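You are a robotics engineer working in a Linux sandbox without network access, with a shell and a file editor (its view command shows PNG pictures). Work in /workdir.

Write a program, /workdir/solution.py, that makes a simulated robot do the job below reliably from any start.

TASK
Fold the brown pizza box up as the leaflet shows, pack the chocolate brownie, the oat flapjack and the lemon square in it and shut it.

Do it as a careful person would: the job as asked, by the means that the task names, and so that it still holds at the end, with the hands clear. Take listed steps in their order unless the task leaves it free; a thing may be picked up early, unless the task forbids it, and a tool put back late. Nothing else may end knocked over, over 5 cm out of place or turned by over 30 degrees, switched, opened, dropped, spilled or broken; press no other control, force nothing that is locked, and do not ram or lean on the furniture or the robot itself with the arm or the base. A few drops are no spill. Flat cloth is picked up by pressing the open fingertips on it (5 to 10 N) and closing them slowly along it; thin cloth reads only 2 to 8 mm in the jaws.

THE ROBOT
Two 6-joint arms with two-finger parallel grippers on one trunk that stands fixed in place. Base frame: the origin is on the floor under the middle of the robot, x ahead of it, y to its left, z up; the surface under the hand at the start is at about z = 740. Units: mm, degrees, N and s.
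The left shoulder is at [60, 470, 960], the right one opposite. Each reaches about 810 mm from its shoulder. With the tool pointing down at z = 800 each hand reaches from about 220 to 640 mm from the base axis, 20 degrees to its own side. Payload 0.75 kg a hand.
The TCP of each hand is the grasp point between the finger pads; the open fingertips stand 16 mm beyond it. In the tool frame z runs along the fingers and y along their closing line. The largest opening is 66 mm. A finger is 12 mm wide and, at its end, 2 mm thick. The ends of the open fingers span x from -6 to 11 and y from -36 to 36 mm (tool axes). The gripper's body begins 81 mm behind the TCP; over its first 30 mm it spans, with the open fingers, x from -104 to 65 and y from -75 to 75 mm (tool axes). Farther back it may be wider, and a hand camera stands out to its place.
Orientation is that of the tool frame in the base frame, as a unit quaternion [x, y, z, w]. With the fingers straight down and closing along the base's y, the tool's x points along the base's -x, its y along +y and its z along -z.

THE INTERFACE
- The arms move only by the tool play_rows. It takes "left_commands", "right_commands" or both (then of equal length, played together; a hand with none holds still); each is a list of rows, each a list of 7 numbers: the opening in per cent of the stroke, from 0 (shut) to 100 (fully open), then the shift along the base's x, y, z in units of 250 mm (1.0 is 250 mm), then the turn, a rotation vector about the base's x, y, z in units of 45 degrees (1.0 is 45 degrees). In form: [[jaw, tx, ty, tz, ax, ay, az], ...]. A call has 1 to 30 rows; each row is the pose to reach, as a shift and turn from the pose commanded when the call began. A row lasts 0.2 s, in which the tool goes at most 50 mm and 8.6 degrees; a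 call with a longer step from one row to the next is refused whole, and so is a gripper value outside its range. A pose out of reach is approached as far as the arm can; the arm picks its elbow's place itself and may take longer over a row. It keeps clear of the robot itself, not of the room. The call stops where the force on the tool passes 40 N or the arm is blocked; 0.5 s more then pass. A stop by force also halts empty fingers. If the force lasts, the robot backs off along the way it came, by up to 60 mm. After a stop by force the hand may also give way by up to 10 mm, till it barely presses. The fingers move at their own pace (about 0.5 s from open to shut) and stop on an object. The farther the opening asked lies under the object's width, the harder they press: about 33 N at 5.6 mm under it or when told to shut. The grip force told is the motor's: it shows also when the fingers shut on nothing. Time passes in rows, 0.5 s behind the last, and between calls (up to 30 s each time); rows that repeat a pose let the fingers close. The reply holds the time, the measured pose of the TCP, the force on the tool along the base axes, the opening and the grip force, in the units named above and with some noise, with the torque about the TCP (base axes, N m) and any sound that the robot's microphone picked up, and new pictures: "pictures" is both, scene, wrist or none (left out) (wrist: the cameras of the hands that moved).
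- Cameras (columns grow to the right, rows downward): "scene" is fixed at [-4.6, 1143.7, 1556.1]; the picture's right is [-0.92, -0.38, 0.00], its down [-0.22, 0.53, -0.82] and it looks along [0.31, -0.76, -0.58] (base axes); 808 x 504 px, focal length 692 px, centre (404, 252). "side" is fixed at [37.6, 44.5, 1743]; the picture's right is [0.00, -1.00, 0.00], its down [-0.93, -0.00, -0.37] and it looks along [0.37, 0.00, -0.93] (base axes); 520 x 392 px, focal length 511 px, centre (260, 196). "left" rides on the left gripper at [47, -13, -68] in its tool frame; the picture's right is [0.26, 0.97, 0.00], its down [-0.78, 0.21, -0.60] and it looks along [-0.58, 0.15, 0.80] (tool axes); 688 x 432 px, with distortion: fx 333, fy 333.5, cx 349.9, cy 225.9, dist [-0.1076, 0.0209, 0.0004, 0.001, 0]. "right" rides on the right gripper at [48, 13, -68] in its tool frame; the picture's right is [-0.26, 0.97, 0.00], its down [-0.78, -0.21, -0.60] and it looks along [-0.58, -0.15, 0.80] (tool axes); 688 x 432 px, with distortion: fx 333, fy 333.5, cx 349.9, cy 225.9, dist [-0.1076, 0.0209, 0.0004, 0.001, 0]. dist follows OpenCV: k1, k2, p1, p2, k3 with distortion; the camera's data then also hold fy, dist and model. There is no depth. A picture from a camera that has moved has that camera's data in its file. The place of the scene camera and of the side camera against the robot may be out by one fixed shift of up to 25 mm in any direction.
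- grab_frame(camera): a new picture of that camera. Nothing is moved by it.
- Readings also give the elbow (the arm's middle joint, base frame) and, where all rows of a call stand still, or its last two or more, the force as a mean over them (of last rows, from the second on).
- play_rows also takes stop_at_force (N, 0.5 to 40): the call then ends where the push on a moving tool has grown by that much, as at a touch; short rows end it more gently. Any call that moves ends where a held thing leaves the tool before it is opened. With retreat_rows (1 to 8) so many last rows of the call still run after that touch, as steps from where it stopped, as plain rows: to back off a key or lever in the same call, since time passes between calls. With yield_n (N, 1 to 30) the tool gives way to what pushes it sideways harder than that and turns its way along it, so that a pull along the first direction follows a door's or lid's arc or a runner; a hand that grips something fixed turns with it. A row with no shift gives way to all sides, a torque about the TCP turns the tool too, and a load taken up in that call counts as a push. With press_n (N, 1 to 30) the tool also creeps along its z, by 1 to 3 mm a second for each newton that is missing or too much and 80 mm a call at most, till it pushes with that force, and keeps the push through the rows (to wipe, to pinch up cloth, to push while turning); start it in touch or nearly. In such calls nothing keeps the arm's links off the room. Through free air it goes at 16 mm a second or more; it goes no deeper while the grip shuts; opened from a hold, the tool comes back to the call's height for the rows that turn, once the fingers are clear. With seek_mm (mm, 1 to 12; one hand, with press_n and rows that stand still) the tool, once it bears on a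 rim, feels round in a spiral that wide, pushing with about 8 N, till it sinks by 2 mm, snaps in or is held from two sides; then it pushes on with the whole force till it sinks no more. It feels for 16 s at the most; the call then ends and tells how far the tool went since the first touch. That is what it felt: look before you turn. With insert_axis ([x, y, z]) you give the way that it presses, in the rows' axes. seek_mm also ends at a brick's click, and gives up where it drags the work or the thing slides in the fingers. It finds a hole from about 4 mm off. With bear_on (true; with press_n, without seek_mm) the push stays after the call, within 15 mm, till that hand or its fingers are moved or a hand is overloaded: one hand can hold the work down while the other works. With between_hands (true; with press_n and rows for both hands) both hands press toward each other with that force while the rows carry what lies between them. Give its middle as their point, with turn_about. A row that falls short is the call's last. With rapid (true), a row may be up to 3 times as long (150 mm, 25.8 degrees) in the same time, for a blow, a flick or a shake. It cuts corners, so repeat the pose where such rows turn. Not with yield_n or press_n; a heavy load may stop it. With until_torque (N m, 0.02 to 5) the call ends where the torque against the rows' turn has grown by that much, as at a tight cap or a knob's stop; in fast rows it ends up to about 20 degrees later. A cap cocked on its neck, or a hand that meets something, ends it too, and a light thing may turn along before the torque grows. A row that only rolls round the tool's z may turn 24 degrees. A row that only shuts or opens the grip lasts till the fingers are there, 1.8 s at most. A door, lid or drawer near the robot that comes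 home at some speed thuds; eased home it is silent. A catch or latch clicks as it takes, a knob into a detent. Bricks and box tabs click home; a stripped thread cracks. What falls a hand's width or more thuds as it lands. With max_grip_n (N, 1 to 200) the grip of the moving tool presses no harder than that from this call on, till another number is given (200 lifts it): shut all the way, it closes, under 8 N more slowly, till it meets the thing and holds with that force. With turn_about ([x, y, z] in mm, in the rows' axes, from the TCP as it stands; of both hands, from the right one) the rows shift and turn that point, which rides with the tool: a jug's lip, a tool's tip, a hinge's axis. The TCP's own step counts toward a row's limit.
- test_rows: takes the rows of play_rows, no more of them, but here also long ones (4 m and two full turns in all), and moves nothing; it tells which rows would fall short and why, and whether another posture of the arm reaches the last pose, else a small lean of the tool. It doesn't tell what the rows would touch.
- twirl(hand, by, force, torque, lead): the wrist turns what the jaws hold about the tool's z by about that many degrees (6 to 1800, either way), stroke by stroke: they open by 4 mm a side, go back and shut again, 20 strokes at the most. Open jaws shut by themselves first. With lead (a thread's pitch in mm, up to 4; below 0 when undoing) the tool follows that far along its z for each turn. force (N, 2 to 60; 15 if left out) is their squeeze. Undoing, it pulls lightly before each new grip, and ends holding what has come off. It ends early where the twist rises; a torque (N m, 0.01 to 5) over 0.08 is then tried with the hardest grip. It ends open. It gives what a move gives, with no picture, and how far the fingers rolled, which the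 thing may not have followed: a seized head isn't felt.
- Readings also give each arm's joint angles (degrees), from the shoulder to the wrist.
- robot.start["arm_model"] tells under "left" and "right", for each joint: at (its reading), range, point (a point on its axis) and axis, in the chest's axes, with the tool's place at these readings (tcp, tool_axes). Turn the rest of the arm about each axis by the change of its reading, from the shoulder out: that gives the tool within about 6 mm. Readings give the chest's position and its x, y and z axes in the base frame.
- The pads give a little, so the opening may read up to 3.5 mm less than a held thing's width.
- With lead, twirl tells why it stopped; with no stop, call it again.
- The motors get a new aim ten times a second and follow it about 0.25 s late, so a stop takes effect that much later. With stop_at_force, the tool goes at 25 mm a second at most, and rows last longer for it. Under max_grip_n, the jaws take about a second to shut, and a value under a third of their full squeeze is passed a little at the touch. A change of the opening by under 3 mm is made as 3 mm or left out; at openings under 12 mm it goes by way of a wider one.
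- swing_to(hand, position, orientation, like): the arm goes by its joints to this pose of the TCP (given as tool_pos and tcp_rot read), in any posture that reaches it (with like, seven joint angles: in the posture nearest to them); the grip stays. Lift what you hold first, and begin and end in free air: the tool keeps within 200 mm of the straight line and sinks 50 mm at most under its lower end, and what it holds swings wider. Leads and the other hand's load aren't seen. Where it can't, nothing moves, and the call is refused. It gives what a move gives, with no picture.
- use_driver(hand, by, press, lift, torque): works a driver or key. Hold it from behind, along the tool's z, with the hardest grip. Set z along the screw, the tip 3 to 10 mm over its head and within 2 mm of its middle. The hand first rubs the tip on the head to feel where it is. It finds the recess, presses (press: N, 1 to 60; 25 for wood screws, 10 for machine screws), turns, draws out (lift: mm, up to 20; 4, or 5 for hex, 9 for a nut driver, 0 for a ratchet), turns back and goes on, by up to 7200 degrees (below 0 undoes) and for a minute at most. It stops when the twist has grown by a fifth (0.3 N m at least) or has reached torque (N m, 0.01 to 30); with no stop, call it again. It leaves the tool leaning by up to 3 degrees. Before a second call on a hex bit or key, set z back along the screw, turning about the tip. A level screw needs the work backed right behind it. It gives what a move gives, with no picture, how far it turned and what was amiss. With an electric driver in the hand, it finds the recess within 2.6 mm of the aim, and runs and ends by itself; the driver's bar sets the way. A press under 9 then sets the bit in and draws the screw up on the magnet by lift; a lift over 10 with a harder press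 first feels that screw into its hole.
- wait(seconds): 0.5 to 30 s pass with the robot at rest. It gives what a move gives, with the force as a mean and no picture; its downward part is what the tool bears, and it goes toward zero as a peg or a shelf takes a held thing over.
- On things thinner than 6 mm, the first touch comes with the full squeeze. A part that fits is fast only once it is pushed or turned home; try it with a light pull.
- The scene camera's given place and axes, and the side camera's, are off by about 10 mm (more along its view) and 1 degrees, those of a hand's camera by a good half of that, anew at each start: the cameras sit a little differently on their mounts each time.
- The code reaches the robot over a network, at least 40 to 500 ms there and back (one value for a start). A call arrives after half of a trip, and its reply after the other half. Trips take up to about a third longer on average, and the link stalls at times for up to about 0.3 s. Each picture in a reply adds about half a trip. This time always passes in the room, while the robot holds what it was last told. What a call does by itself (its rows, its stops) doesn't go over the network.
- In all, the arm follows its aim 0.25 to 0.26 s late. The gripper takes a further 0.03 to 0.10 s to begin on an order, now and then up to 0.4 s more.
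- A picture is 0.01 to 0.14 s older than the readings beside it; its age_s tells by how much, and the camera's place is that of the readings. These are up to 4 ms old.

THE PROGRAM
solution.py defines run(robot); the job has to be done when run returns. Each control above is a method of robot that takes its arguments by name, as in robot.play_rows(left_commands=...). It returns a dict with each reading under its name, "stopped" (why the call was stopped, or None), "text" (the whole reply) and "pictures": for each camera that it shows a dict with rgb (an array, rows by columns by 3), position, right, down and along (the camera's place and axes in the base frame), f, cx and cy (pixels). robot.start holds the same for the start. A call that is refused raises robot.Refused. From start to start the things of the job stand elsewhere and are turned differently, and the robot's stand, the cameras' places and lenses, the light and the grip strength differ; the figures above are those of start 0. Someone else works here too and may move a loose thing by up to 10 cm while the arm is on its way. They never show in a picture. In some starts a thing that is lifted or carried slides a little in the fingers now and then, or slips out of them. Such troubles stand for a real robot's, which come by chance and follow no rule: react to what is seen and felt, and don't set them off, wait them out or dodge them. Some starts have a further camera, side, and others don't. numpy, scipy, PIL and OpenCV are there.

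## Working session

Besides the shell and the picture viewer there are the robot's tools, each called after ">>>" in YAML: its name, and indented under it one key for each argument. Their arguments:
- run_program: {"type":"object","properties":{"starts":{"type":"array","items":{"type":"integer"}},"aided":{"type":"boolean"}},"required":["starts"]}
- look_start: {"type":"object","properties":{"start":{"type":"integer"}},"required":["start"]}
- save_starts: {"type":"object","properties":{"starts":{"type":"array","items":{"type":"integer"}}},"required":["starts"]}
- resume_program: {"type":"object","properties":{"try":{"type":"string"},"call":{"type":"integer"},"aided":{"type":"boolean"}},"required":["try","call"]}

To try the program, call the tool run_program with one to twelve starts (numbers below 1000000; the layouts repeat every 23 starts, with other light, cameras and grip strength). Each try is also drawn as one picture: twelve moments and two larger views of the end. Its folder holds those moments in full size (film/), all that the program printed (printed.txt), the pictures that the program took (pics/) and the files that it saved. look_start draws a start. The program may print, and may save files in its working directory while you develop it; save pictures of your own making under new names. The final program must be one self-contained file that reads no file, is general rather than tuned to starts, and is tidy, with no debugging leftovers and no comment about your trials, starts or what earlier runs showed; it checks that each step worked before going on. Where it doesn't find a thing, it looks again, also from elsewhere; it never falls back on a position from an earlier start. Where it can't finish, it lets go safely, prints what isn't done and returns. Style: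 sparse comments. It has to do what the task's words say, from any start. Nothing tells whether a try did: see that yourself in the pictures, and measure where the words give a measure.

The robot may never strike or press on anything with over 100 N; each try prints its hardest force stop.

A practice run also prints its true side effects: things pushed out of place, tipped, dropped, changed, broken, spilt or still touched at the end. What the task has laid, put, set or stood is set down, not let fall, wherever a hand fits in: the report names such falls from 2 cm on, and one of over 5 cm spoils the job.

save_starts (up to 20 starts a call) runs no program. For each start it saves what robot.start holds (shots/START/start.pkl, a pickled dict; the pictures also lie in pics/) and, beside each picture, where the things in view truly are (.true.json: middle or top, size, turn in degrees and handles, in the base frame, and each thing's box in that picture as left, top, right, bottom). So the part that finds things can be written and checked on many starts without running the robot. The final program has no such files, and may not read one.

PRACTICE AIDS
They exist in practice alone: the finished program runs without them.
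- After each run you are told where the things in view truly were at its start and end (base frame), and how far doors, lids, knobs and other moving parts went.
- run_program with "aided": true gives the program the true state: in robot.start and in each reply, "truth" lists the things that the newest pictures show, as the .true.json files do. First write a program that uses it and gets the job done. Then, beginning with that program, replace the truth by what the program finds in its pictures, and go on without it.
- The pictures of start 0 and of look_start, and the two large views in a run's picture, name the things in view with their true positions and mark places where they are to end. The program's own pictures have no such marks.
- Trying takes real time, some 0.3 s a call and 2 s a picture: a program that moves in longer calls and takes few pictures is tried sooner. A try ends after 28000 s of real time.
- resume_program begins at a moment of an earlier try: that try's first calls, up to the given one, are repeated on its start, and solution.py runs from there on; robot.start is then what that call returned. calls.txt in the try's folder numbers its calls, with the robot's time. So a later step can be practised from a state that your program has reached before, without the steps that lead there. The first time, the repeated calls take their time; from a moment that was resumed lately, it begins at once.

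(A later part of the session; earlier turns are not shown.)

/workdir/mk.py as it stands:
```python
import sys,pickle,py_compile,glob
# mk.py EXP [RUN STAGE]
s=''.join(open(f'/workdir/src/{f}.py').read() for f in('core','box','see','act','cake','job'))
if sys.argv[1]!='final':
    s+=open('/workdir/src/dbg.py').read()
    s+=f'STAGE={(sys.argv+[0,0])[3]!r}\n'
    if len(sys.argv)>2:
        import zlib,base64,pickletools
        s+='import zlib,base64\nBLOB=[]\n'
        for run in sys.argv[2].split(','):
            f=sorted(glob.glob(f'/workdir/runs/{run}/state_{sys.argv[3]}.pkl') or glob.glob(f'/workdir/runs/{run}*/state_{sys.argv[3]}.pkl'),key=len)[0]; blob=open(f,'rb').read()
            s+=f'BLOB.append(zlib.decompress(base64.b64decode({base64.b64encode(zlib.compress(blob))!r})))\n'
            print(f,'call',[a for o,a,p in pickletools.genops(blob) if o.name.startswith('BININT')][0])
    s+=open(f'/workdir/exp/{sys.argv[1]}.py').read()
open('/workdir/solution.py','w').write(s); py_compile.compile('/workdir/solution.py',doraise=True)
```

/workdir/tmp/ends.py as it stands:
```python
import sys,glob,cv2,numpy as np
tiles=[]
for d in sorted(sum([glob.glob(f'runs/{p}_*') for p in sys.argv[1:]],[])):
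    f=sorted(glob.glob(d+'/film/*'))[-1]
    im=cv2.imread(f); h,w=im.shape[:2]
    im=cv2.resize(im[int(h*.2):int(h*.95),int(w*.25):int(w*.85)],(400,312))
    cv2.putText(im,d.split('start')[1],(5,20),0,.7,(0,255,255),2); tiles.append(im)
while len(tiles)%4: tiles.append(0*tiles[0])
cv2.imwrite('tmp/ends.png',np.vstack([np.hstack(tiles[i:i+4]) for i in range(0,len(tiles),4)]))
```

```bash
cd /workdir; python3 mk.py final; cp solution.py tmp/solution_v4.py; md5sum solution.py; diff tmp/solution_v3.py solution.py; python3 -m pyflakes solution.py 2>&1 | head
```

```text
fd78cf77f01a6549ef2cc4d9d7b2e086  solution.py
1118a1119,1126
>     def riding(self, before, after):
>         """The cake as it lies when the box has moved with it."""
>         return Cake(self.name, after(*before.local(self.p)), self.yaw + after.yaw - before.yaw)
> 
>     def gap(self, points):
>         """How near the points come to the cake, seen from above."""
>         return np.linalg.norm(np.maximum(abs((points - self.p) @ turn(Z, self.yaw)) - self.size / 2, 0)[..., :2], axis=-1).min()
> 
1154,1155c1162,1164
< def remains(view, cake):
<     """Whether the view still shows the cake at its place."""
---
> def track(view, cake, shifts=(ORIGIN,)):
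>     """The cake, if the view still shows it at one of these shifts from its place; else None."""
>     starts = [Cake(cake.name, cake.p + shift, cake.yaw) for shift in shifts]
1158,1161c1167,1169
<         found = cake.refined(view)
<         if np.linalg.norm(found.p - cake.p) < 8 and found.likeness(view) > 0.65:
<             return True
<     return False
---
>         finds = [found for start in starts for found in [start.refined(view)] if np.linalg.norm(found.p - start.p) < 8 and found.likeness(view) > 0.65]
>         if finds:
>             return max(finds, key=lambda found: np.tanh(3 * found.contrast(view, 2)).mean())
1210a1219,1225
> def arrives(box, others, cake, goal, grasp, swing):
>     """Whether the hand can take the cake to the goal and let go of it there."""
>     p, R = grasp_pose(grasp, goal, swing)
>     return (p[0] > 290 and grasp.arm.spans(p + 66 * Z, R, 4) and Cake(cake.name, goal, cake.yaw + swing).inside(box, 4)
>             and fits(box, others, p, R, grasp.width + 12) and grasp.arm.ease(carriage(box, grasp, cake.p, goal, swing)[::3] + [(p, R)]) > 3)
> 
> 
1212a1228,1232
>     def crowding(swing):
>         # Cakes creep toward the front wall when the box is slid.
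>         return 4 * max(0, -60 - box.local(Cake(cake.name, goal, cake.yaw + swing).corners())[:, 1].min())
> 
>     best = None
1216,1220c1236,1244
<         for swing in natural + np.array(sorted(range(-135, 136, 15), key=abs)):
<             p, R = grasp_pose(grasp, goal, swing)
<             if (p[0] > 290 and grasp.arm.spans(p + 66 * Z, R, 4) and Cake(cake.name, goal, cake.yaw + swing).inside(box, 4)
<                     and fits(box, others, p, R, grasp.width + 12) and grasp.arm.ease(carriage(box, grasp, cake.p, goal, swing)[::3] + [(p, R)]) > 3):
<                 return grasp, swing
---
>         for swing in sorted(natural + np.array(sorted(range(-135, 136, 15), key=abs)), key=crowding):
>             cost = grasp.cost + crowding(swing)
>             if best and cost >= best[0].cost:
>                 break
>             if arrives(box, others, cake, goal, grasp, swing):
>                 best = grasp._replace(cost=cost), swing
>         if best and best[0].cost <= grasp.cost:
>             break
>     return best
1231c1255
<         return min([99] + [np.linalg.norm(np.maximum(abs((box(*p, 0) - c.p) @ turn(Z, c.yaw)) - c.size / 2, 0)[:2]) for c in lying])
---
>         return min([99] + [cake.gap(box(*p, 0)) for cake in lying])
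1248a1273,1283
> def straightening(arms, box, cakes, cake):
>     """A near place where a packed cake is well clear of the walls and the other cakes, with its grasp and turn."""
>     others = [other for other in cakes.values() if other is not cake]
>     steps = sorted(product(range(-24, 25, 4), range(-24, 25, 4), range(-30, 31, 10)), key=lambda step: np.linalg.norm(vec(*step) * (1, 1, 0.5)))
>     places = [Cake(cake.name, cake.p + box.R @ vec(x, y, 0), cake.yaw + swing) for x, y, swing in steps]
>     places = [place for place in places if place.inside(box, 4) and all(min(place.gap(c.corners()), c.gap(place.corners())) > 4 for c in others)]
>     for grasp, place in product(grasps(arms, box, cake, others), places):
>         if arrives(box, others, cake, place.p, grasp, place.yaw - cake.yaw):
>             return place.p, grasp, place.yaw - cake.yaw
> 
> 
1409a1445
>         self.cakes.update({name: cake.riding(box, self.box) for name, cake in self.cakes.items() if cake.inside(box, -12)})
1681,1682c1717,1718
<     def carry(self, cake, goal, grasp, swing, wary):
<         """Takes a cake to the goal, unless it turns out to lie elsewhere than planned for; a wary hand looks again from close by."""
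---
>     def carry(self, cake, goal, grasp, swing, wary=False, lift=True):
>         """Lifts or slides a cake to the goal, unless it turns out to lie elsewhere than planned for; a wary hand looks again from close by."""
1688c1724,1725
<         seen = spot(arm.view(), cake.name, cake.p, 12, self.box)
---
>         view = arm.view()
>         seen = spot(view, cake.name, cake.p, 12, self.box) or not lift and track(view, cake)
1695c1732
<         if wary and not remains(arm.view(), seen):
---
>         if wary and not track(arm.view(), seen):
1702a1740
>         aloft = [(way[:1], 12), (way[1:], 22), ([grasp_pose(grasp, goal + 12 * Z, swing)], 14)] if lift else []
1704c1742
<             for poses, speed in ((way[:1], 12), (way[1:], 22), ([grasp_pose(grasp, goal + 12 * Z, swing)], 14), ([grasp_pose(grasp, goal, swing)], 4)):
---
>             for poses, speed in aloft + [([grasp_pose(grasp, goal, swing)], 4)]:
1742a1781,1806
>     def recheck(self):
>         """Follows the packed cakes from their last places, in views from three sides."""
>         arm, target, finds = self.left, self.box(0, -10, 0), {name: [] for name in CAKES}
>         for aside, roll in ((15, 30), (-15, -30), (0, 70)):
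>             view = arm.gaze(target, arm.facing(target, 5, aside, roll), 260) and arm.view()
>             box = view and recognise(self.box, [view], {})
>             for name, cake in self.cakes.items() if box else ():
>                 found = track(view, cake.riding(self.box, box), [y * box.R @ Y for y in (7, 0, -7, -14)])
>                 finds[name] += [found.riding(box, self.box)] if found else []
>         for name in filter(finds.get, CAKES):
>             *p, yaw = np.median([(*cake.p, cake.yaw) for cake in finds[name]], 0)
>             self.cakes[name] = Cake(name, vec(*p), yaw)
> 
>     def arrange(self):
>         """Brings the box to where it can be shut; a cake that has crept to where the flap or a wing comes down is moved back."""
>         for _ in range(4):
>             self.place((400, 110, 0), self.at_lid, near=150)
>             self.recheck()
>             astray = [cake for cake in self.cakes.values() if not cake.inside(self.box, -1)]
>             plan = astray and straightening(self.arms, self.box, self.cakes, astray[0])
>             if not plan:
>                 return
>             self.carry(astray[0], *plan, lift=False)
>             self.right.park()
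>             self.look(self.left)
> 
1814c1878,1879
<              'the back wall': job.back_wall, 'packing the cakes': job.pack, 'shutting the lid': job.shut}
---
>              'the back wall': job.back_wall, 'packing the cakes': job.pack, 'making room for the lid': job.arrange,
>              'shutting the lid': job.shut}
python3.13: No module named pyflakes
```

>>> run_program:
  starts: [254,255,256,257,258,272]

```text
start 254: the program ran to its end; ended at 2127 s after 849 calls; force stops 0; side effects: none; picture: runs/135_start254/film.png
truly, at the start (base frame, mm): brown pizza box middle [517.0, 308.0, 741.0], turned -8.0 degrees; chocolate brownie middle [443.0, -53.0, 758.0], turned -121.0 degrees; brown pizza box inside top [517.0, 309.0, 743.0], turned -8.0 degrees; oat flapjack middle [507.0, -101.0, 757.0], turned -131.0 degrees; lemon square middle [571.0, -149.0, 757.0], turned -124.0 degrees; brown pizza box left front ear middle [393.0, 210.0, 741.0], turned to -0.0 degrees (shut 90.0, open 0.0); brown pizza box wall top middle [496.0, 168.0, 741.0], turned to -0.0 degrees (shut 90.0, open 0.0); brown pizza box inner wall middle [492.0, 142.0, 741.0], turned to 0.0 degrees (shut 90.0, open 0.0); brown pizza box front wall middle [500.0, 196.0, 741.0], turned to -0.0 degrees (shut 90.0, open 0.0); brown pizza box left side middle [410.0, 323.0, 741.0], turned to 0.0 degrees (shut 90.0, open 0.0); brown pizza box right front ear middle [607.0, 178.0, 741.0], turned to -0.0 degrees (shut 90.0, open 0.0); brown pizza box left back ear middle [426.0, 435.0, 741.0], turned to 0.0 degrees (shut 90.0, open 0.0); brown pizza box right side middle [624.0, 292.0, 741.0], turned to 0.0 degrees (shut 90.0, open 0.0); brown pizza box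 back wall middle [533.0, 420.0, 741.0], turned to -0.0 degrees (shut 90.0, open 0.0); white serving board middle [507.0, -101.0, 744.0], turned -127.0 degrees; brown pizza box right back ear middle [640.0, 403.0, 741.0], turned to 0.0 degrees (shut 90.0, open 0.0)
truly, at the end (base frame, mm): brown pizza box middle [415.0, 118.0, 741.0], turned 1.0 degrees; chocolate brownie middle [432.0, 165.0, 753.0], turned -40.0 degrees; brown pizza box inside top [415.0, 120.0, 743.0], turned 1.0 degrees; oat flapjack middle [379.0, 124.0, 752.0], turned -86.0 degrees; lemon square middle [452.0, 87.0, 752.0], turned -94.0 degrees; brown pizza box left lid wing middle [337.0, 121.0, 769.0], turned to 97.3 degrees (shut 90.0, open 0.0); brown pizza box left side middle [330.0, 117.0, 766.0], turned to 89.4 degrees (shut 90.0, open 0.0); brown pizza box lid middle [414.0, 125.0, 788.0], turned to 93.7 degrees (shut 90.0, open 0.0); brown pizza box left back ear middle [355.0, 203.0, 766.0], turned to 89.4 degrees (shut 90.0, open 0.0); brown pizza box wall top middle [417.0, 32.0, 790.0], turned to 90.4 degrees (shut 90.0, open 0.0); brown pizza box back wall middle [413.0, 209.0, 766.0], turned to 87.5 degrees (shut 90.0, open 0.0); brown pizza box left front ear middle [362.0, 31.0, 766.0], turned to 89.6 degrees (shut 90.0, open 0.0); brown pizza box lid flap middle [416.0, 41.0, 766.0], turned to 86.0 degrees (shut 90.0, open 0.0); brown pizza box inner wall middle [416.0, 36.0, 766.0], turned to 88.7 degrees (shut 90.0, open 0.0); brown pizza box front wall middle [417.0, 29.0, 766.0], turned to 89.4 degrees (shut 90.0, open 0.0); brown pizza box right back ear middle [470.0, 206.0, 766.0], turned to 89.4 degrees (shut 90.0, open 0.0)
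truly, parts that move: brown pizza box left front ear turns from 90 (shut) to 0 (open) degrees: -0 at the start, -23.1 to 156.1 on the way, 89.6 at the end; brown pizza box wall top turns from 90 (shut) to 0 (open) degrees: -0 at the start, -1.7 to 97.3 on the way, 90.4 at the end; brown pizza box inner wall turns from 90 (shut) to 0 (open) degrees: 0 at the start, -0.2 to 109.1 on the way, 88.7 at the end; brown pizza box front wall turns from 90 (shut) to 0 (open) degrees: -0 at the start, -1.5 to 90.6 on the way, 89.4 at the end; brown pizza box left side turns from 90 (shut) to 0 (open) degrees: 0 at the start, 0 to 146 on the way, 89.4 at the end; brown pizza box right front ear turns from 90 (shut) to 0 (open) degrees: -0 at the start, -10 to 154.7 on the way, 89.6 at the end; brown pizza box left back ear turns from 90 (shut) to 0 (open) degrees: 0 at the start, -23.5 to 155.8 on the way, 89.4 at the end; brown pizza box right side turns from 90 (shut) to 0 (open) degrees: 0 at the start, 0 to 140.9 on the way, 89.4 at the end
The box is folded, packed and shut.

start 255: the program ran to its end; ended at 2089 s after 829 calls; force stops 3, the hardest at 40 N; side effects: none; picture: runs/135_start255/film.png
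truly, at the start (base frame, mm): brown pizza box middle [450.0, 213.0, 741.0], turned -1.0 degrees; chocolate brownie middle [446.0, -92.0, 758.0], turned -124.0 degrees; brown pizza box inside top [450.0, 215.0, 743.0], turned -1.0 degrees; oat flapjack middle [507.0, -143.0, 757.0], turned -134.0 degrees; lemon square middle [569.0, -194.0, 757.0], turned -127.0 degrees; brown pizza box left side middle [342.0, 216.0, 741.0], turned to 0.0 degrees (shut 90.0, open 0.0); brown pizza box left back ear middle [344.0, 328.0, 741.0], turned to 0.0 degrees (shut 90.0, open 0.0); brown pizza box left front ear middle [339.0, 101.0, 741.0], turned to -0.0 degrees (shut 90.0, open 0.0); brown pizza box back wall middle [452.0, 327.0, 741.0], turned to -0.0 degrees (shut 90.0, open 0.0); brown pizza box front wall middle [447.0, 100.0, 741.0], turned to -0.0 degrees (shut 90.0, open 0.0); brown pizza box wall top middle [447.0, 73.0, 741.0], turned to -0.0 degrees (shut 90.0, open 0.0); brown pizza box inner wall middle [446.0, 46.0, 741.0], turned to 0.0 degrees (shut 90.0, open 0.0); brown pizza box right side middle [558.0, 211.0, 741.0], turned to 0.0 degrees (shut 90.0, open 0.0); brown pizza box left lid wing middle [357.0, 440.0, 741.0], turned to 0.0 degrees (shut 90.0, open 0.0); brown pizza box right back ear middle [560.0, 324.0, 741.0], turned to 0.0 degrees (shut 90.0, open 0.0); brown pizza box right front ear middle [555.0, 96.0, 741.0], turned to -0.0 degrees (shut 90.0, open 0.0)
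truly, at the end (base frame, mm): brown pizza box middle [366.0, 77.0, 741.0], turned -1.0 degrees; chocolate brownie middle [345.0, 123.0, 753.0], turned -103.0 degrees; brown pizza box inside top [366.0, 79.0, 743.0], turned -1.0 degrees; oat flapjack middle [396.0, 63.0, 752.0], turned -111.0 degrees; lemon square middle [330.0, 41.0, 752.0], turned 178.0 degrees; brown pizza box lid middle [366.0, 84.0, 790.0], turned to 92.1 degrees (shut 90.0, open 0.0); brown pizza box left lid wing middle [287.0, 82.0, 772.0], turned to 93.7 degrees (shut 90.0, open 0.0); brown pizza box left back ear middle [310.0, 164.0, 766.0], turned to 89.4 degrees (shut 90.0, open 0.0); brown pizza box left side middle [281.0, 78.0, 766.0], turned to 89.3 degrees (shut 90.0, open 0.0); brown pizza box back wall middle [367.0, 167.0, 766.0], turned to 87.3 degrees (shut 90.0, open 0.0); brown pizza box wall top middle [364.0, -9.0, 790.0], turned to 90.1 degrees (shut 90.0, open 0.0); brown pizza box right back ear middle [424.0, 162.0, 766.0], turned to 89.4 degrees (shut 90.0, open 0.0); brown pizza box lid flap middle [364.0, -1.0, 772.0], turned to 87.4 degrees (shut 90.0, open 0.0); brown pizza box left front ear middle [309.0, -8.0, 766.0], turned to 89.6 degrees (shut 90.0, open 0.0); brown pizza box right lid wing middle [444.0, 79.0, 772.0], turned to 94.0 degrees (shut 90.0, open 0.0); brown pizza box inner wall middle [364.0, -5.0, 766.0], turned to 89.0 degrees (shut 90.0, open 0.0)
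truly, parts that move: brown pizza box left side turns from 90 (shut) to 0 (open) degrees: 0 at the start, 0 to 148 on the way, 89.3 at the end; brown pizza box left back ear turns from 90 (shut) to 0 (open) degrees: 0 at the start, -27.8 to 156.8 on the way, 89.4 at the end; brown pizza box left front ear turns from 90 (shut) to 0 (open) degrees: -0 at the start, -27.8 to 155.3 on the way, 89.6 at the end; brown pizza box back wall turns from 90 (shut) to 0 (open) degrees: -0 at the start, -0.4 to 90.5 on the way, 87.3 at the end; brown pizza box front wall turns from 90 (shut) to 0 (open) degrees: -0 at the start, -1.9 to 90.5 on the way, 89.4 at the end; brown pizza box wall top turns from 90 (shut) to 0 (open) degrees: -0 at the start, -0.3 to 97.2 on the way, 90.1 at the end; brown pizza box inner wall turns from 90 (shut) to 0 (open) degrees: 0 at the start, 0 to 106.8 on the way, 89 at the end; brown pizza box right side turns from 90 (shut) to 0 (open) degrees: 0 at the start, 0 to 147.5 on the way, 89.3 at the end
the right hand was stopped: stopped in row 7 (right hand): the force on the tool passed its limit at 40 N (the readings are from after the stop); the commanded pose is now the measured one; trying again
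The box is folded, packed and shut.

start 256: the program ran to its end; ended at 2049 s after 830 calls; force stops 1, the hardest at 40 N; side effects: none; picture: runs/135_start256/film.png
truly, at the start (base frame, mm): brown pizza box middle [434.0, 145.0, 741.0], turned 12.0 degrees; chocolate brownie middle [422.0, -262.0, 758.0], turned -18.0 degrees; brown pizza box inside top [433.0, 146.0, 743.0], turned 12.0 degrees; oat flapjack middle [454.0, -188.0, 757.0], turned -28.0 degrees; lemon square middle [486.0, -115.0, 757.0], turned -21.0 degrees; white serving board middle [454.0, -188.0, 744.0], turned -24.0 degrees; brown pizza box left side middle [328.0, 123.0, 741.0], turned to 0.0 degrees (shut 90.0, open 0.0); brown pizza box left front ear middle [351.0, 10.0, 741.0], turned to -0.0 degrees (shut 90.0, open 0.0); brown pizza box left back ear middle [305.0, 233.0, 741.0], turned to 0.0 degrees (shut 90.0, open 0.0); brown pizza box front wall middle [456.0, 34.0, 741.0], turned to -0.0 degrees (shut 90.0, open 0.0); brown pizza box back wall middle [411.0, 256.0, 741.0], turned to -0.0 degrees (shut 90.0, open 0.0); brown pizza box wall top middle [462.0, 7.0, 741.0], turned to -0.0 degrees (shut 90.0, open 0.0); brown pizza box inner wall middle [467.0, -20.0, 741.0], turned to 0.0 degrees (shut 90.0, open 0.0); brown pizza box left lid wing middle [293.0, 345.0, 741.0], turned to 0.0 degrees (shut 90.0, open 0.0); brown pizza box right side middle [540.0, 166.0, 741.0], turned to 0.0 degrees (shut 90.0, open 0.0); brown pizza box lid middle [389.0, 361.0, 741.0], turned to 0.0 degrees (shut 90.0, open 0.0)
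truly, at the end (base frame, mm): brown pizza box middle [398.0, 105.0, 741.0], turned 0.0 degrees; chocolate brownie middle [377.0, 70.0, 753.0], turned 0.0 degrees; brown pizza box inside top [398.0, 107.0, 743.0], turned 0.0 degrees; oat flapjack middle [364.0, 141.0, 752.0], turned -100.0 degrees; lemon square middle [435.0, 127.0, 752.0], turned 77.0 degrees; brown pizza box left back ear middle [341.0, 191.0, 765.0], turned to 90.2 degrees (shut 90.0, open 0.0); brown pizza box back wall middle [398.0, 195.0, 766.0], turned to 88.2 degrees (shut 90.0, open 0.0); brown pizza box lid middle [398.0, 112.0, 789.0], turned to 92.4 degrees (shut 90.0, open 0.0); brown pizza box left lid wing middle [320.0, 109.0, 770.0], turned to 96.0 degrees (shut 90.0, open 0.0); brown pizza box left side middle [314.0, 106.0, 766.0], turned to 89.9 degrees (shut 90.0, open 0.0); brown pizza box right back ear middle [456.0, 191.0, 766.0], turned to 89.4 degrees (shut 90.0, open 0.0); brown pizza box right lid wing middle [475.0, 108.0, 770.0], turned to 95.8 degrees (shut 90.0, open 0.0); brown pizza box wall top middle [397.0, 19.0, 790.0], turned to 90.5 degrees (shut 90.0, open 0.0); brown pizza box right side middle [482.0, 104.0, 766.0], turned to 89.3 degrees (shut 90.0, open 0.0); brown pizza box left front ear middle [342.0, 20.0, 766.0], turned to 89.6 degrees (shut 90.0, open 0.0); brown pizza box lid flap middle [397.0, 27.0, 768.0], turned to 87.4 degrees (shut 90.0, open 0.0)
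truly, parts that move: brown pizza box left side turns from 90 (shut) to 0 (open) degrees: 0 at the start, 0 to 142.2 on the way, 89.9 at the end; brown pizza box left front ear turns from 90 (shut) to 0 (open) degrees: -0 at the start, -12.7 to 154.7 on the way, 89.6 at the end; brown pizza box left back ear turns from 90 (shut) to 0 (open) degrees: 0 at the start, -13 to 156.3 on the way, 90.2 at the end; brown pizza box front wall turns from 90 (shut) to 0 (open) degrees: -0 at the start, -1.7 to 90.6 on the way, 89.4 at the end; brown pizza box back wall turns from 90 (shut) to 0 (open) degrees: -0 at the start, -0.5 to 90.5 on the way, 88.2 at the end; brown pizza box wall top turns from 90 (shut) to 0 (open) degrees: -0 at the start, -0.6 to 97.1 on the way, 90.5 at the end; brown pizza box inner wall turns from 90 (shut) to 0 (open) degrees: 0 at the start, 0 to 109.3 on the way, 88.7 at the end; brown pizza box left lid wing turns from 90 (shut) to 0 (open) degrees: 0 at the start, 0 to 161.3 on the way, 96 at the end
The box is folded, packed and shut.

start 257: the program ran to its end; ended at 2157 s after 821 calls; force stops 0; side effects: none; picture: runs/135_start257/film.png
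truly, at the start (base frame, mm): brown pizza box middle [476.0, 266.0, 741.0], turned 30.0 degrees; chocolate brownie middle [655.0, -205.0, 758.0], turned 79.0 degrees; brown pizza box inside top [475.0, 267.0, 743.0], turned 30.0 degrees; oat flapjack middle [578.0, -182.0, 757.0], turned 69.0 degrees; lemon square middle [502.0, -159.0, 757.0], turned 76.0 degrees; brown pizza box left side middle [381.0, 212.0, 741.0], turned to 0.0 degrees (shut 90.0, open 0.0); brown pizza box left front ear middle [438.0, 112.0, 741.0], turned to -0.0 degrees (shut 90.0, open 0.0); brown pizza box left back ear middle [326.0, 310.0, 741.0], turned to 0.0 degrees (shut 90.0, open 0.0); brown pizza box front wall middle [531.0, 167.0, 741.0], turned to -0.0 degrees (shut 90.0, open 0.0); brown pizza box back wall middle [420.0, 364.0, 741.0], turned to -0.0 degrees (shut 90.0, open 0.0); brown pizza box wall top middle [545.0, 143.0, 741.0], turned to -0.0 degrees (shut 90.0, open 0.0); brown pizza box inner wall middle [558.0, 120.0, 741.0], turned to 0.0 degrees (shut 90.0, open 0.0); brown pizza box left lid wing middle [279.0, 412.0, 741.0], turned to 0.0 degrees (shut 90.0, open 0.0); brown pizza box right side middle [570.0, 319.0, 741.0], turned to -0.0 degrees (shut 90.0, open 0.0); brown pizza box lid middle [366.0, 458.0, 741.0], turned to -0.0 degrees (shut 90.0, open 0.0); brown pizza box right front ear middle [626.0, 219.0, 741.0], turned to -0.0 degrees (shut 90.0, open 0.0)
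truly, at the end (base frame, mm): brown pizza box middle [408.0, 1.0, 741.0], turned 1.0 degrees; chocolate brownie middle [448.0, 25.0, 753.0], turned 93.0 degrees; brown pizza box inside top [408.0, 3.0, 743.0], turned 1.0 degrees; oat flapjack middle [374.0, 40.0, 752.0], turned 84.0 degrees; lemon square middle [407.0, -34.0, 752.0], turned 177.0 degrees; brown pizza box left lid wing middle [331.0, 4.0, 771.0], turned to 95.1 degrees (shut 90.0, open 0.0); brown pizza box lid middle [408.0, 8.0, 789.0], turned to 92.6 degrees (shut 90.0, open 0.0); brown pizza box left side middle [324.0, 0.0, 766.0], turned to 89.8 degrees (shut 90.0, open 0.0); brown pizza box left back ear middle [350.0, 86.0, 766.0], turned to 89.7 degrees (shut 90.0, open 0.0); brown pizza box back wall middle [407.0, 91.0, 766.0], turned to 87.4 degrees (shut 90.0, open 0.0); brown pizza box wall top middle [409.0, -85.0, 789.0], turned to 90.7 degrees (shut 90.0, open 0.0); brown pizza box left front ear middle [354.0, -85.0, 766.0], turned to 89.6 degrees (shut 90.0, open 0.0); brown pizza box lid flap middle [409.0, -77.0, 770.0], turned to 87.0 degrees (shut 90.0, open 0.0); brown pizza box right back ear middle [465.0, 88.0, 766.0], turned to 89.4 degrees (shut 90.0, open 0.0); brown pizza box inner wall middle [409.0, -81.0, 766.0], turned to 88.5 degrees (shut 90.0, open 0.0); brown pizza box front wall middle [409.0, -88.0, 766.0], turned to 89.4 degrees (shut 90.0, open 0.0)
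truly, parts that move: brown pizza box left side turns from 90 (shut) to 0 (open) degrees: 0 at the start, 0 to 144.8 on the way, 89.8 at the end; brown pizza box left front ear turns from 90 (shut) to 0 (open) degrees: -0 at the start, -19.8 to 155.3 on the way, 89.6 at the end; brown pizza box left back ear turns from 90 (shut) to 0 (open) degrees: 0 at the start, -20.2 to 156.3 on the way, 89.7 at the end; brown pizza box front wall turns from 90 (shut) to 0 (open) degrees: -0 at the start, -2.1 to 90.7 on the way, 89.4 at the end; brown pizza box back wall turns from 90 (shut) to 0 (open) degrees: -0 at the start, -0.7 to 90.5 on the way, 87.4 at the end; brown pizza box wall top turns from 90 (shut) to 0 (open) degrees: -0 at the start, -0.3 to 100.1 on the way, 90.7 at the end; brown pizza box inner wall turns from 90 (shut) to 0 (open) degrees: 0 at the start, -0.1 to 108.5 on the way, 88.5 at the end; brown pizza box left lid wing turns from 90 (shut) to 0 (open) degrees: 0 at the start, 0 to 158.8 on the way, 95.1 at the end
The box is folded, packed and shut.

start 258: the program ran to its end; ended at 2564 s after 961 calls; force stops 1, the hardest at 40 N; side effects: none; picture: runs/135_start258/film.png
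truly, at the start (base frame, mm): brown pizza box middle [446.0, 151.0, 741.0], turned -17.0 degrees; chocolate brownie middle [581.0, -244.0, 758.0], turned 31.0 degrees; brown pizza box inside top [446.0, 153.0, 743.0], turned -17.0 degrees; oat flapjack middle [547.0, -172.0, 757.0], turned 21.0 degrees; lemon square middle [513.0, -99.0, 757.0], turned 28.0 degrees; white serving board middle [547.0, -172.0, 744.0], turned 25.0 degrees; brown pizza box inner wall middle [396.0, -9.0, 741.0], turned to 0.0 degrees (shut 90.0, open 0.0); brown pizza box wall top middle [404.0, 17.0, 741.0], turned to -0.0 degrees (shut 90.0, open 0.0); brown pizza box front wall middle [412.0, 43.0, 741.0], turned to -0.0 degrees (shut 90.0, open 0.0); brown pizza box left side middle [343.0, 184.0, 741.0], turned to 0.0 degrees (shut 90.0, open 0.0); brown pizza box left front ear middle [308.0, 74.0, 741.0], turned to -0.0 degrees (shut 90.0, open 0.0); brown pizza box right front ear middle [514.0, 9.0, 741.0], turned to -0.0 degrees (shut 90.0, open 0.0); brown pizza box left back ear middle [376.0, 291.0, 741.0], turned to 0.0 degrees (shut 90.0, open 0.0); brown pizza box back wall middle [480.0, 259.0, 741.0], turned to -0.0 degrees (shut 90.0, open 0.0); brown pizza box right side middle [549.0, 119.0, 741.0], turned to 0.0 degrees (shut 90.0, open 0.0); brown pizza box left lid wing middle [419.0, 395.0, 741.0], turned to 0.0 degrees (shut 90.0, open 0.0)
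truly, at the end (base frame, mm): brown pizza box middle [408.0, 106.0, 741.0], turned -1.0 degrees; chocolate brownie middle [442.0, 61.0, 753.0], turned 84.0 degrees; brown pizza box inside top [408.0, 107.0, 743.0], turned -1.0 degrees; oat flapjack middle [409.0, 141.0, 752.0], turned 45.0 degrees; lemon square middle [370.0, 71.0, 752.0], turned -2.0 degrees; brown pizza box left lid wing middle [331.0, 112.0, 769.0], turned to 96.5 degrees (shut 90.0, open 0.0); brown pizza box lid middle [408.0, 113.0, 788.0], turned to 93.5 degrees (shut 90.0, open 0.0); brown pizza box left side middle [324.0, 108.0, 766.0], turned to 89.6 degrees (shut 90.0, open 0.0); brown pizza box left back ear middle [353.0, 193.0, 766.0], turned to 89.7 degrees (shut 90.0, open 0.0); brown pizza box wall top middle [406.0, 20.0, 789.0], turned to 91.9 degrees (shut 90.0, open 0.0); brown pizza box back wall middle [410.0, 196.0, 766.0], turned to 87.5 degrees (shut 90.0, open 0.0); brown pizza box left front ear middle [351.0, 21.0, 766.0], turned to 89.6 degrees (shut 90.0, open 0.0); brown pizza box lid flap middle [406.0, 28.0, 767.0], turned to 86.2 degrees (shut 90.0, open 0.0); brown pizza box inner wall middle [406.0, 24.0, 766.0], turned to 87.3 degrees (shut 90.0, open 0.0); brown pizza box front wall middle [406.0, 16.0, 766.0], turned to 89.4 degrees (shut 90.0, open 0.0); brown pizza box right back ear middle [467.0, 190.0, 766.0], turned to 89.6 degrees (shut 90.0, open 0.0)
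truly, parts that move: brown pizza box inner wall turns from 90 (shut) to 0 (open) degrees: 0 at the start, -0.1 to 109.9 on the way, 87.3 at the end; brown pizza box wall top turns from 90 (shut) to 0 (open) degrees: -0 at the start, -0.4 to 96.4 on the way, 91.9 at the end; brown pizza box front wall turns from 90 (shut) to 0 (open) degrees: -0 at the start, -1.4 to 90.6 on the way, 89.4 at the end; brown pizza box left side turns from 90 (shut) to 0 (open) degrees: 0 at the start, 0 to 146.2 on the way, 89.6 at the end; brown pizza box left front ear turns from 90 (shut) to 0 (open) degrees: -0 at the start, -23.7 to 155.8 on the way, 89.6 at the end; brown pizza box right front ear turns from 90 (shut) to 0 (open) degrees: -0 at the start, -12 to 152.9 on the way, 89.6 at the end; brown pizza box left back ear turns from 90 (shut) to 0 (open) degrees: 0 at the start, -24.1 to 155.8 on the way, 89.7 at the end; brown pizza box back wall turns from 90 (shut) to 0 (open) degrees: -0 at the start, -0.8 to 90.5 on the way, 87.5 at the end
The box is folded, packed and shut.

start 272: the program ran to its end; ended at 2289 s after 828 calls; force stops 1, the hardest at 40 N; side effects: none; picture: runs/135_start272/film.png
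truly, at the start (base frame, mm): brown pizza box middle [477.0, 100.0, 741.0], turned 9.0 degrees; chocolate brownie middle [567.0, -203.0, 758.0], turned 162.0 degrees; brown pizza box inside top [476.0, 102.0, 743.0], turned 9.0 degrees; oat flapjack middle [534.0, -276.0, 757.0], turned 152.0 degrees; lemon square middle [502.0, -349.0, 757.0], turned 159.0 degrees; brown pizza box left side middle [370.0, 83.0, 741.0], turned to 0.0 degrees (shut 90.0, open 0.0); brown pizza box left front ear middle [388.0, -30.0, 741.0], turned to -0.0 degrees (shut 90.0, open 0.0); brown pizza box left back ear middle [352.0, 195.0, 741.0], turned to 0.0 degrees (shut 90.0, open 0.0); brown pizza box front wall middle [494.0, -12.0, 741.0], turned to -0.0 degrees (shut 90.0, open 0.0); brown pizza box back wall middle [459.0, 212.0, 741.0], turned to -0.0 degrees (shut 90.0, open 0.0); brown pizza box wall top middle [499.0, -39.0, 741.0], turned to -0.0 degrees (shut 90.0, open 0.0); brown pizza box inner wall middle [503.0, -65.0, 741.0], turned to 0.0 degrees (shut 90.0, open 0.0); brown pizza box left lid wing middle [345.0, 307.0, 741.0], turned to 0.0 degrees (shut 90.0, open 0.0); brown pizza box right side middle [584.0, 117.0, 741.0], turned to 0.0 degrees (shut 90.0, open 0.0); brown pizza box right front ear middle [601.0, 4.0, 741.0], turned to -0.0 degrees (shut 90.0, open 0.0); brown pizza box lid middle [442.0, 319.0, 741.0], turned to 0.0 degrees (shut 90.0, open 0.0)
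truly, at the end (base frame, mm): brown pizza box middle [409.0, 104.0, 741.0], turned -1.0 degrees; chocolate brownie middle [370.0, 87.0, 753.0], turned -95.0 degrees; brown pizza box inside top [409.0, 106.0, 743.0], turned -1.0 degrees; oat flapjack middle [439.0, 91.0, 752.0], turned 119.0 degrees; lemon square middle [388.0, 146.0, 752.0], turned 80.0 degrees; brown pizza box left lid wing middle [331.0, 110.0, 770.0], turned to 95.5 degrees (shut 90.0, open 0.0); brown pizza box lid middle [409.0, 111.0, 788.0], turned to 93.3 degrees (shut 90.0, open 0.0); brown pizza box left side middle [325.0, 106.0, 766.0], turned to 89.6 degrees (shut 90.0, open 0.0); brown pizza box left back ear middle [353.0, 191.0, 766.0], turned to 89.7 degrees (shut 90.0, open 0.0); brown pizza box wall top middle [407.0, 18.0, 790.0], turned to 90.6 degrees (shut 90.0, open 0.0); brown pizza box back wall middle [410.0, 194.0, 766.0], turned to 87.5 degrees (shut 90.0, open 0.0); brown pizza box left front ear middle [352.0, 19.0, 766.0], turned to 89.6 degrees (shut 90.0, open 0.0); brown pizza box lid flap middle [407.0, 27.0, 768.0], turned to 86.4 degrees (shut 90.0, open 0.0); brown pizza box inner wall middle [407.0, 22.0, 766.0], turned to 88.6 degrees (shut 90.0, open 0.0); brown pizza box front wall middle [407.0, 15.0, 766.0], turned to 89.4 degrees (shut 90.0, open 0.0); brown pizza box right back ear middle [467.0, 189.0, 766.0], turned to 89.9 degrees (shut 90.0, open 0.0)
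truly, parts that move: brown pizza box left side turns from 90 (shut) to 0 (open) degrees: 0 at the start, 0 to 145.9 on the way, 89.6 at the end; brown pizza box left front ear turns from 90 (shut) to 0 (open) degrees: -0 at the start, -22.8 to 156.2 on the way, 89.6 at the end; brown pizza box left back ear turns from 90 (shut) to 0 (open) degrees: 0 at the start, -23.2 to 156 on the way, 89.7 at the end; brown pizza box front wall turns from 90 (shut) to 0 (open) degrees: -0 at the start, -1 to 90.6 on the way, 89.4 at the end; brown pizza box back wall turns from 90 (shut) to 0 (open) degrees: -0 at the start, -0.6 to 90.5 on the way, 87.5 at the end; brown pizza box wall top turns from 90 (shut) to 0 (open) degrees: -0 at the start, -0.3 to 97.2 on the way, 90.6 at the end; brown pizza box inner wall turns from 90 (shut) to 0 (open) degrees: 0 at the start, 0 to 107.4 on the way, 88.6 at the end; brown pizza box left lid wing turns from 90 (shut) to 0 (open) degrees: 0 at the start, 0 to 159.3 on the way, 95.5 at the end
The box is folded, packed and shut.
```

```bash
cd /workdir; md5sum solution.py tmp/solution_v4.py; ls -d runs/13[4-9]_*; python3 tmp/ends.py 135
```

```text
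fd78cf77f01a6549ef2cc4d9d7b2e086  solution.py
fd78cf77f01a6549ef2cc4d9d7b2e086  tmp/solution_v4.py
runs/134_start1062
runs/135_start254
runs/135_start255
runs/135_start256
runs/135_start257
runs/135_start258
runs/135_start272
```

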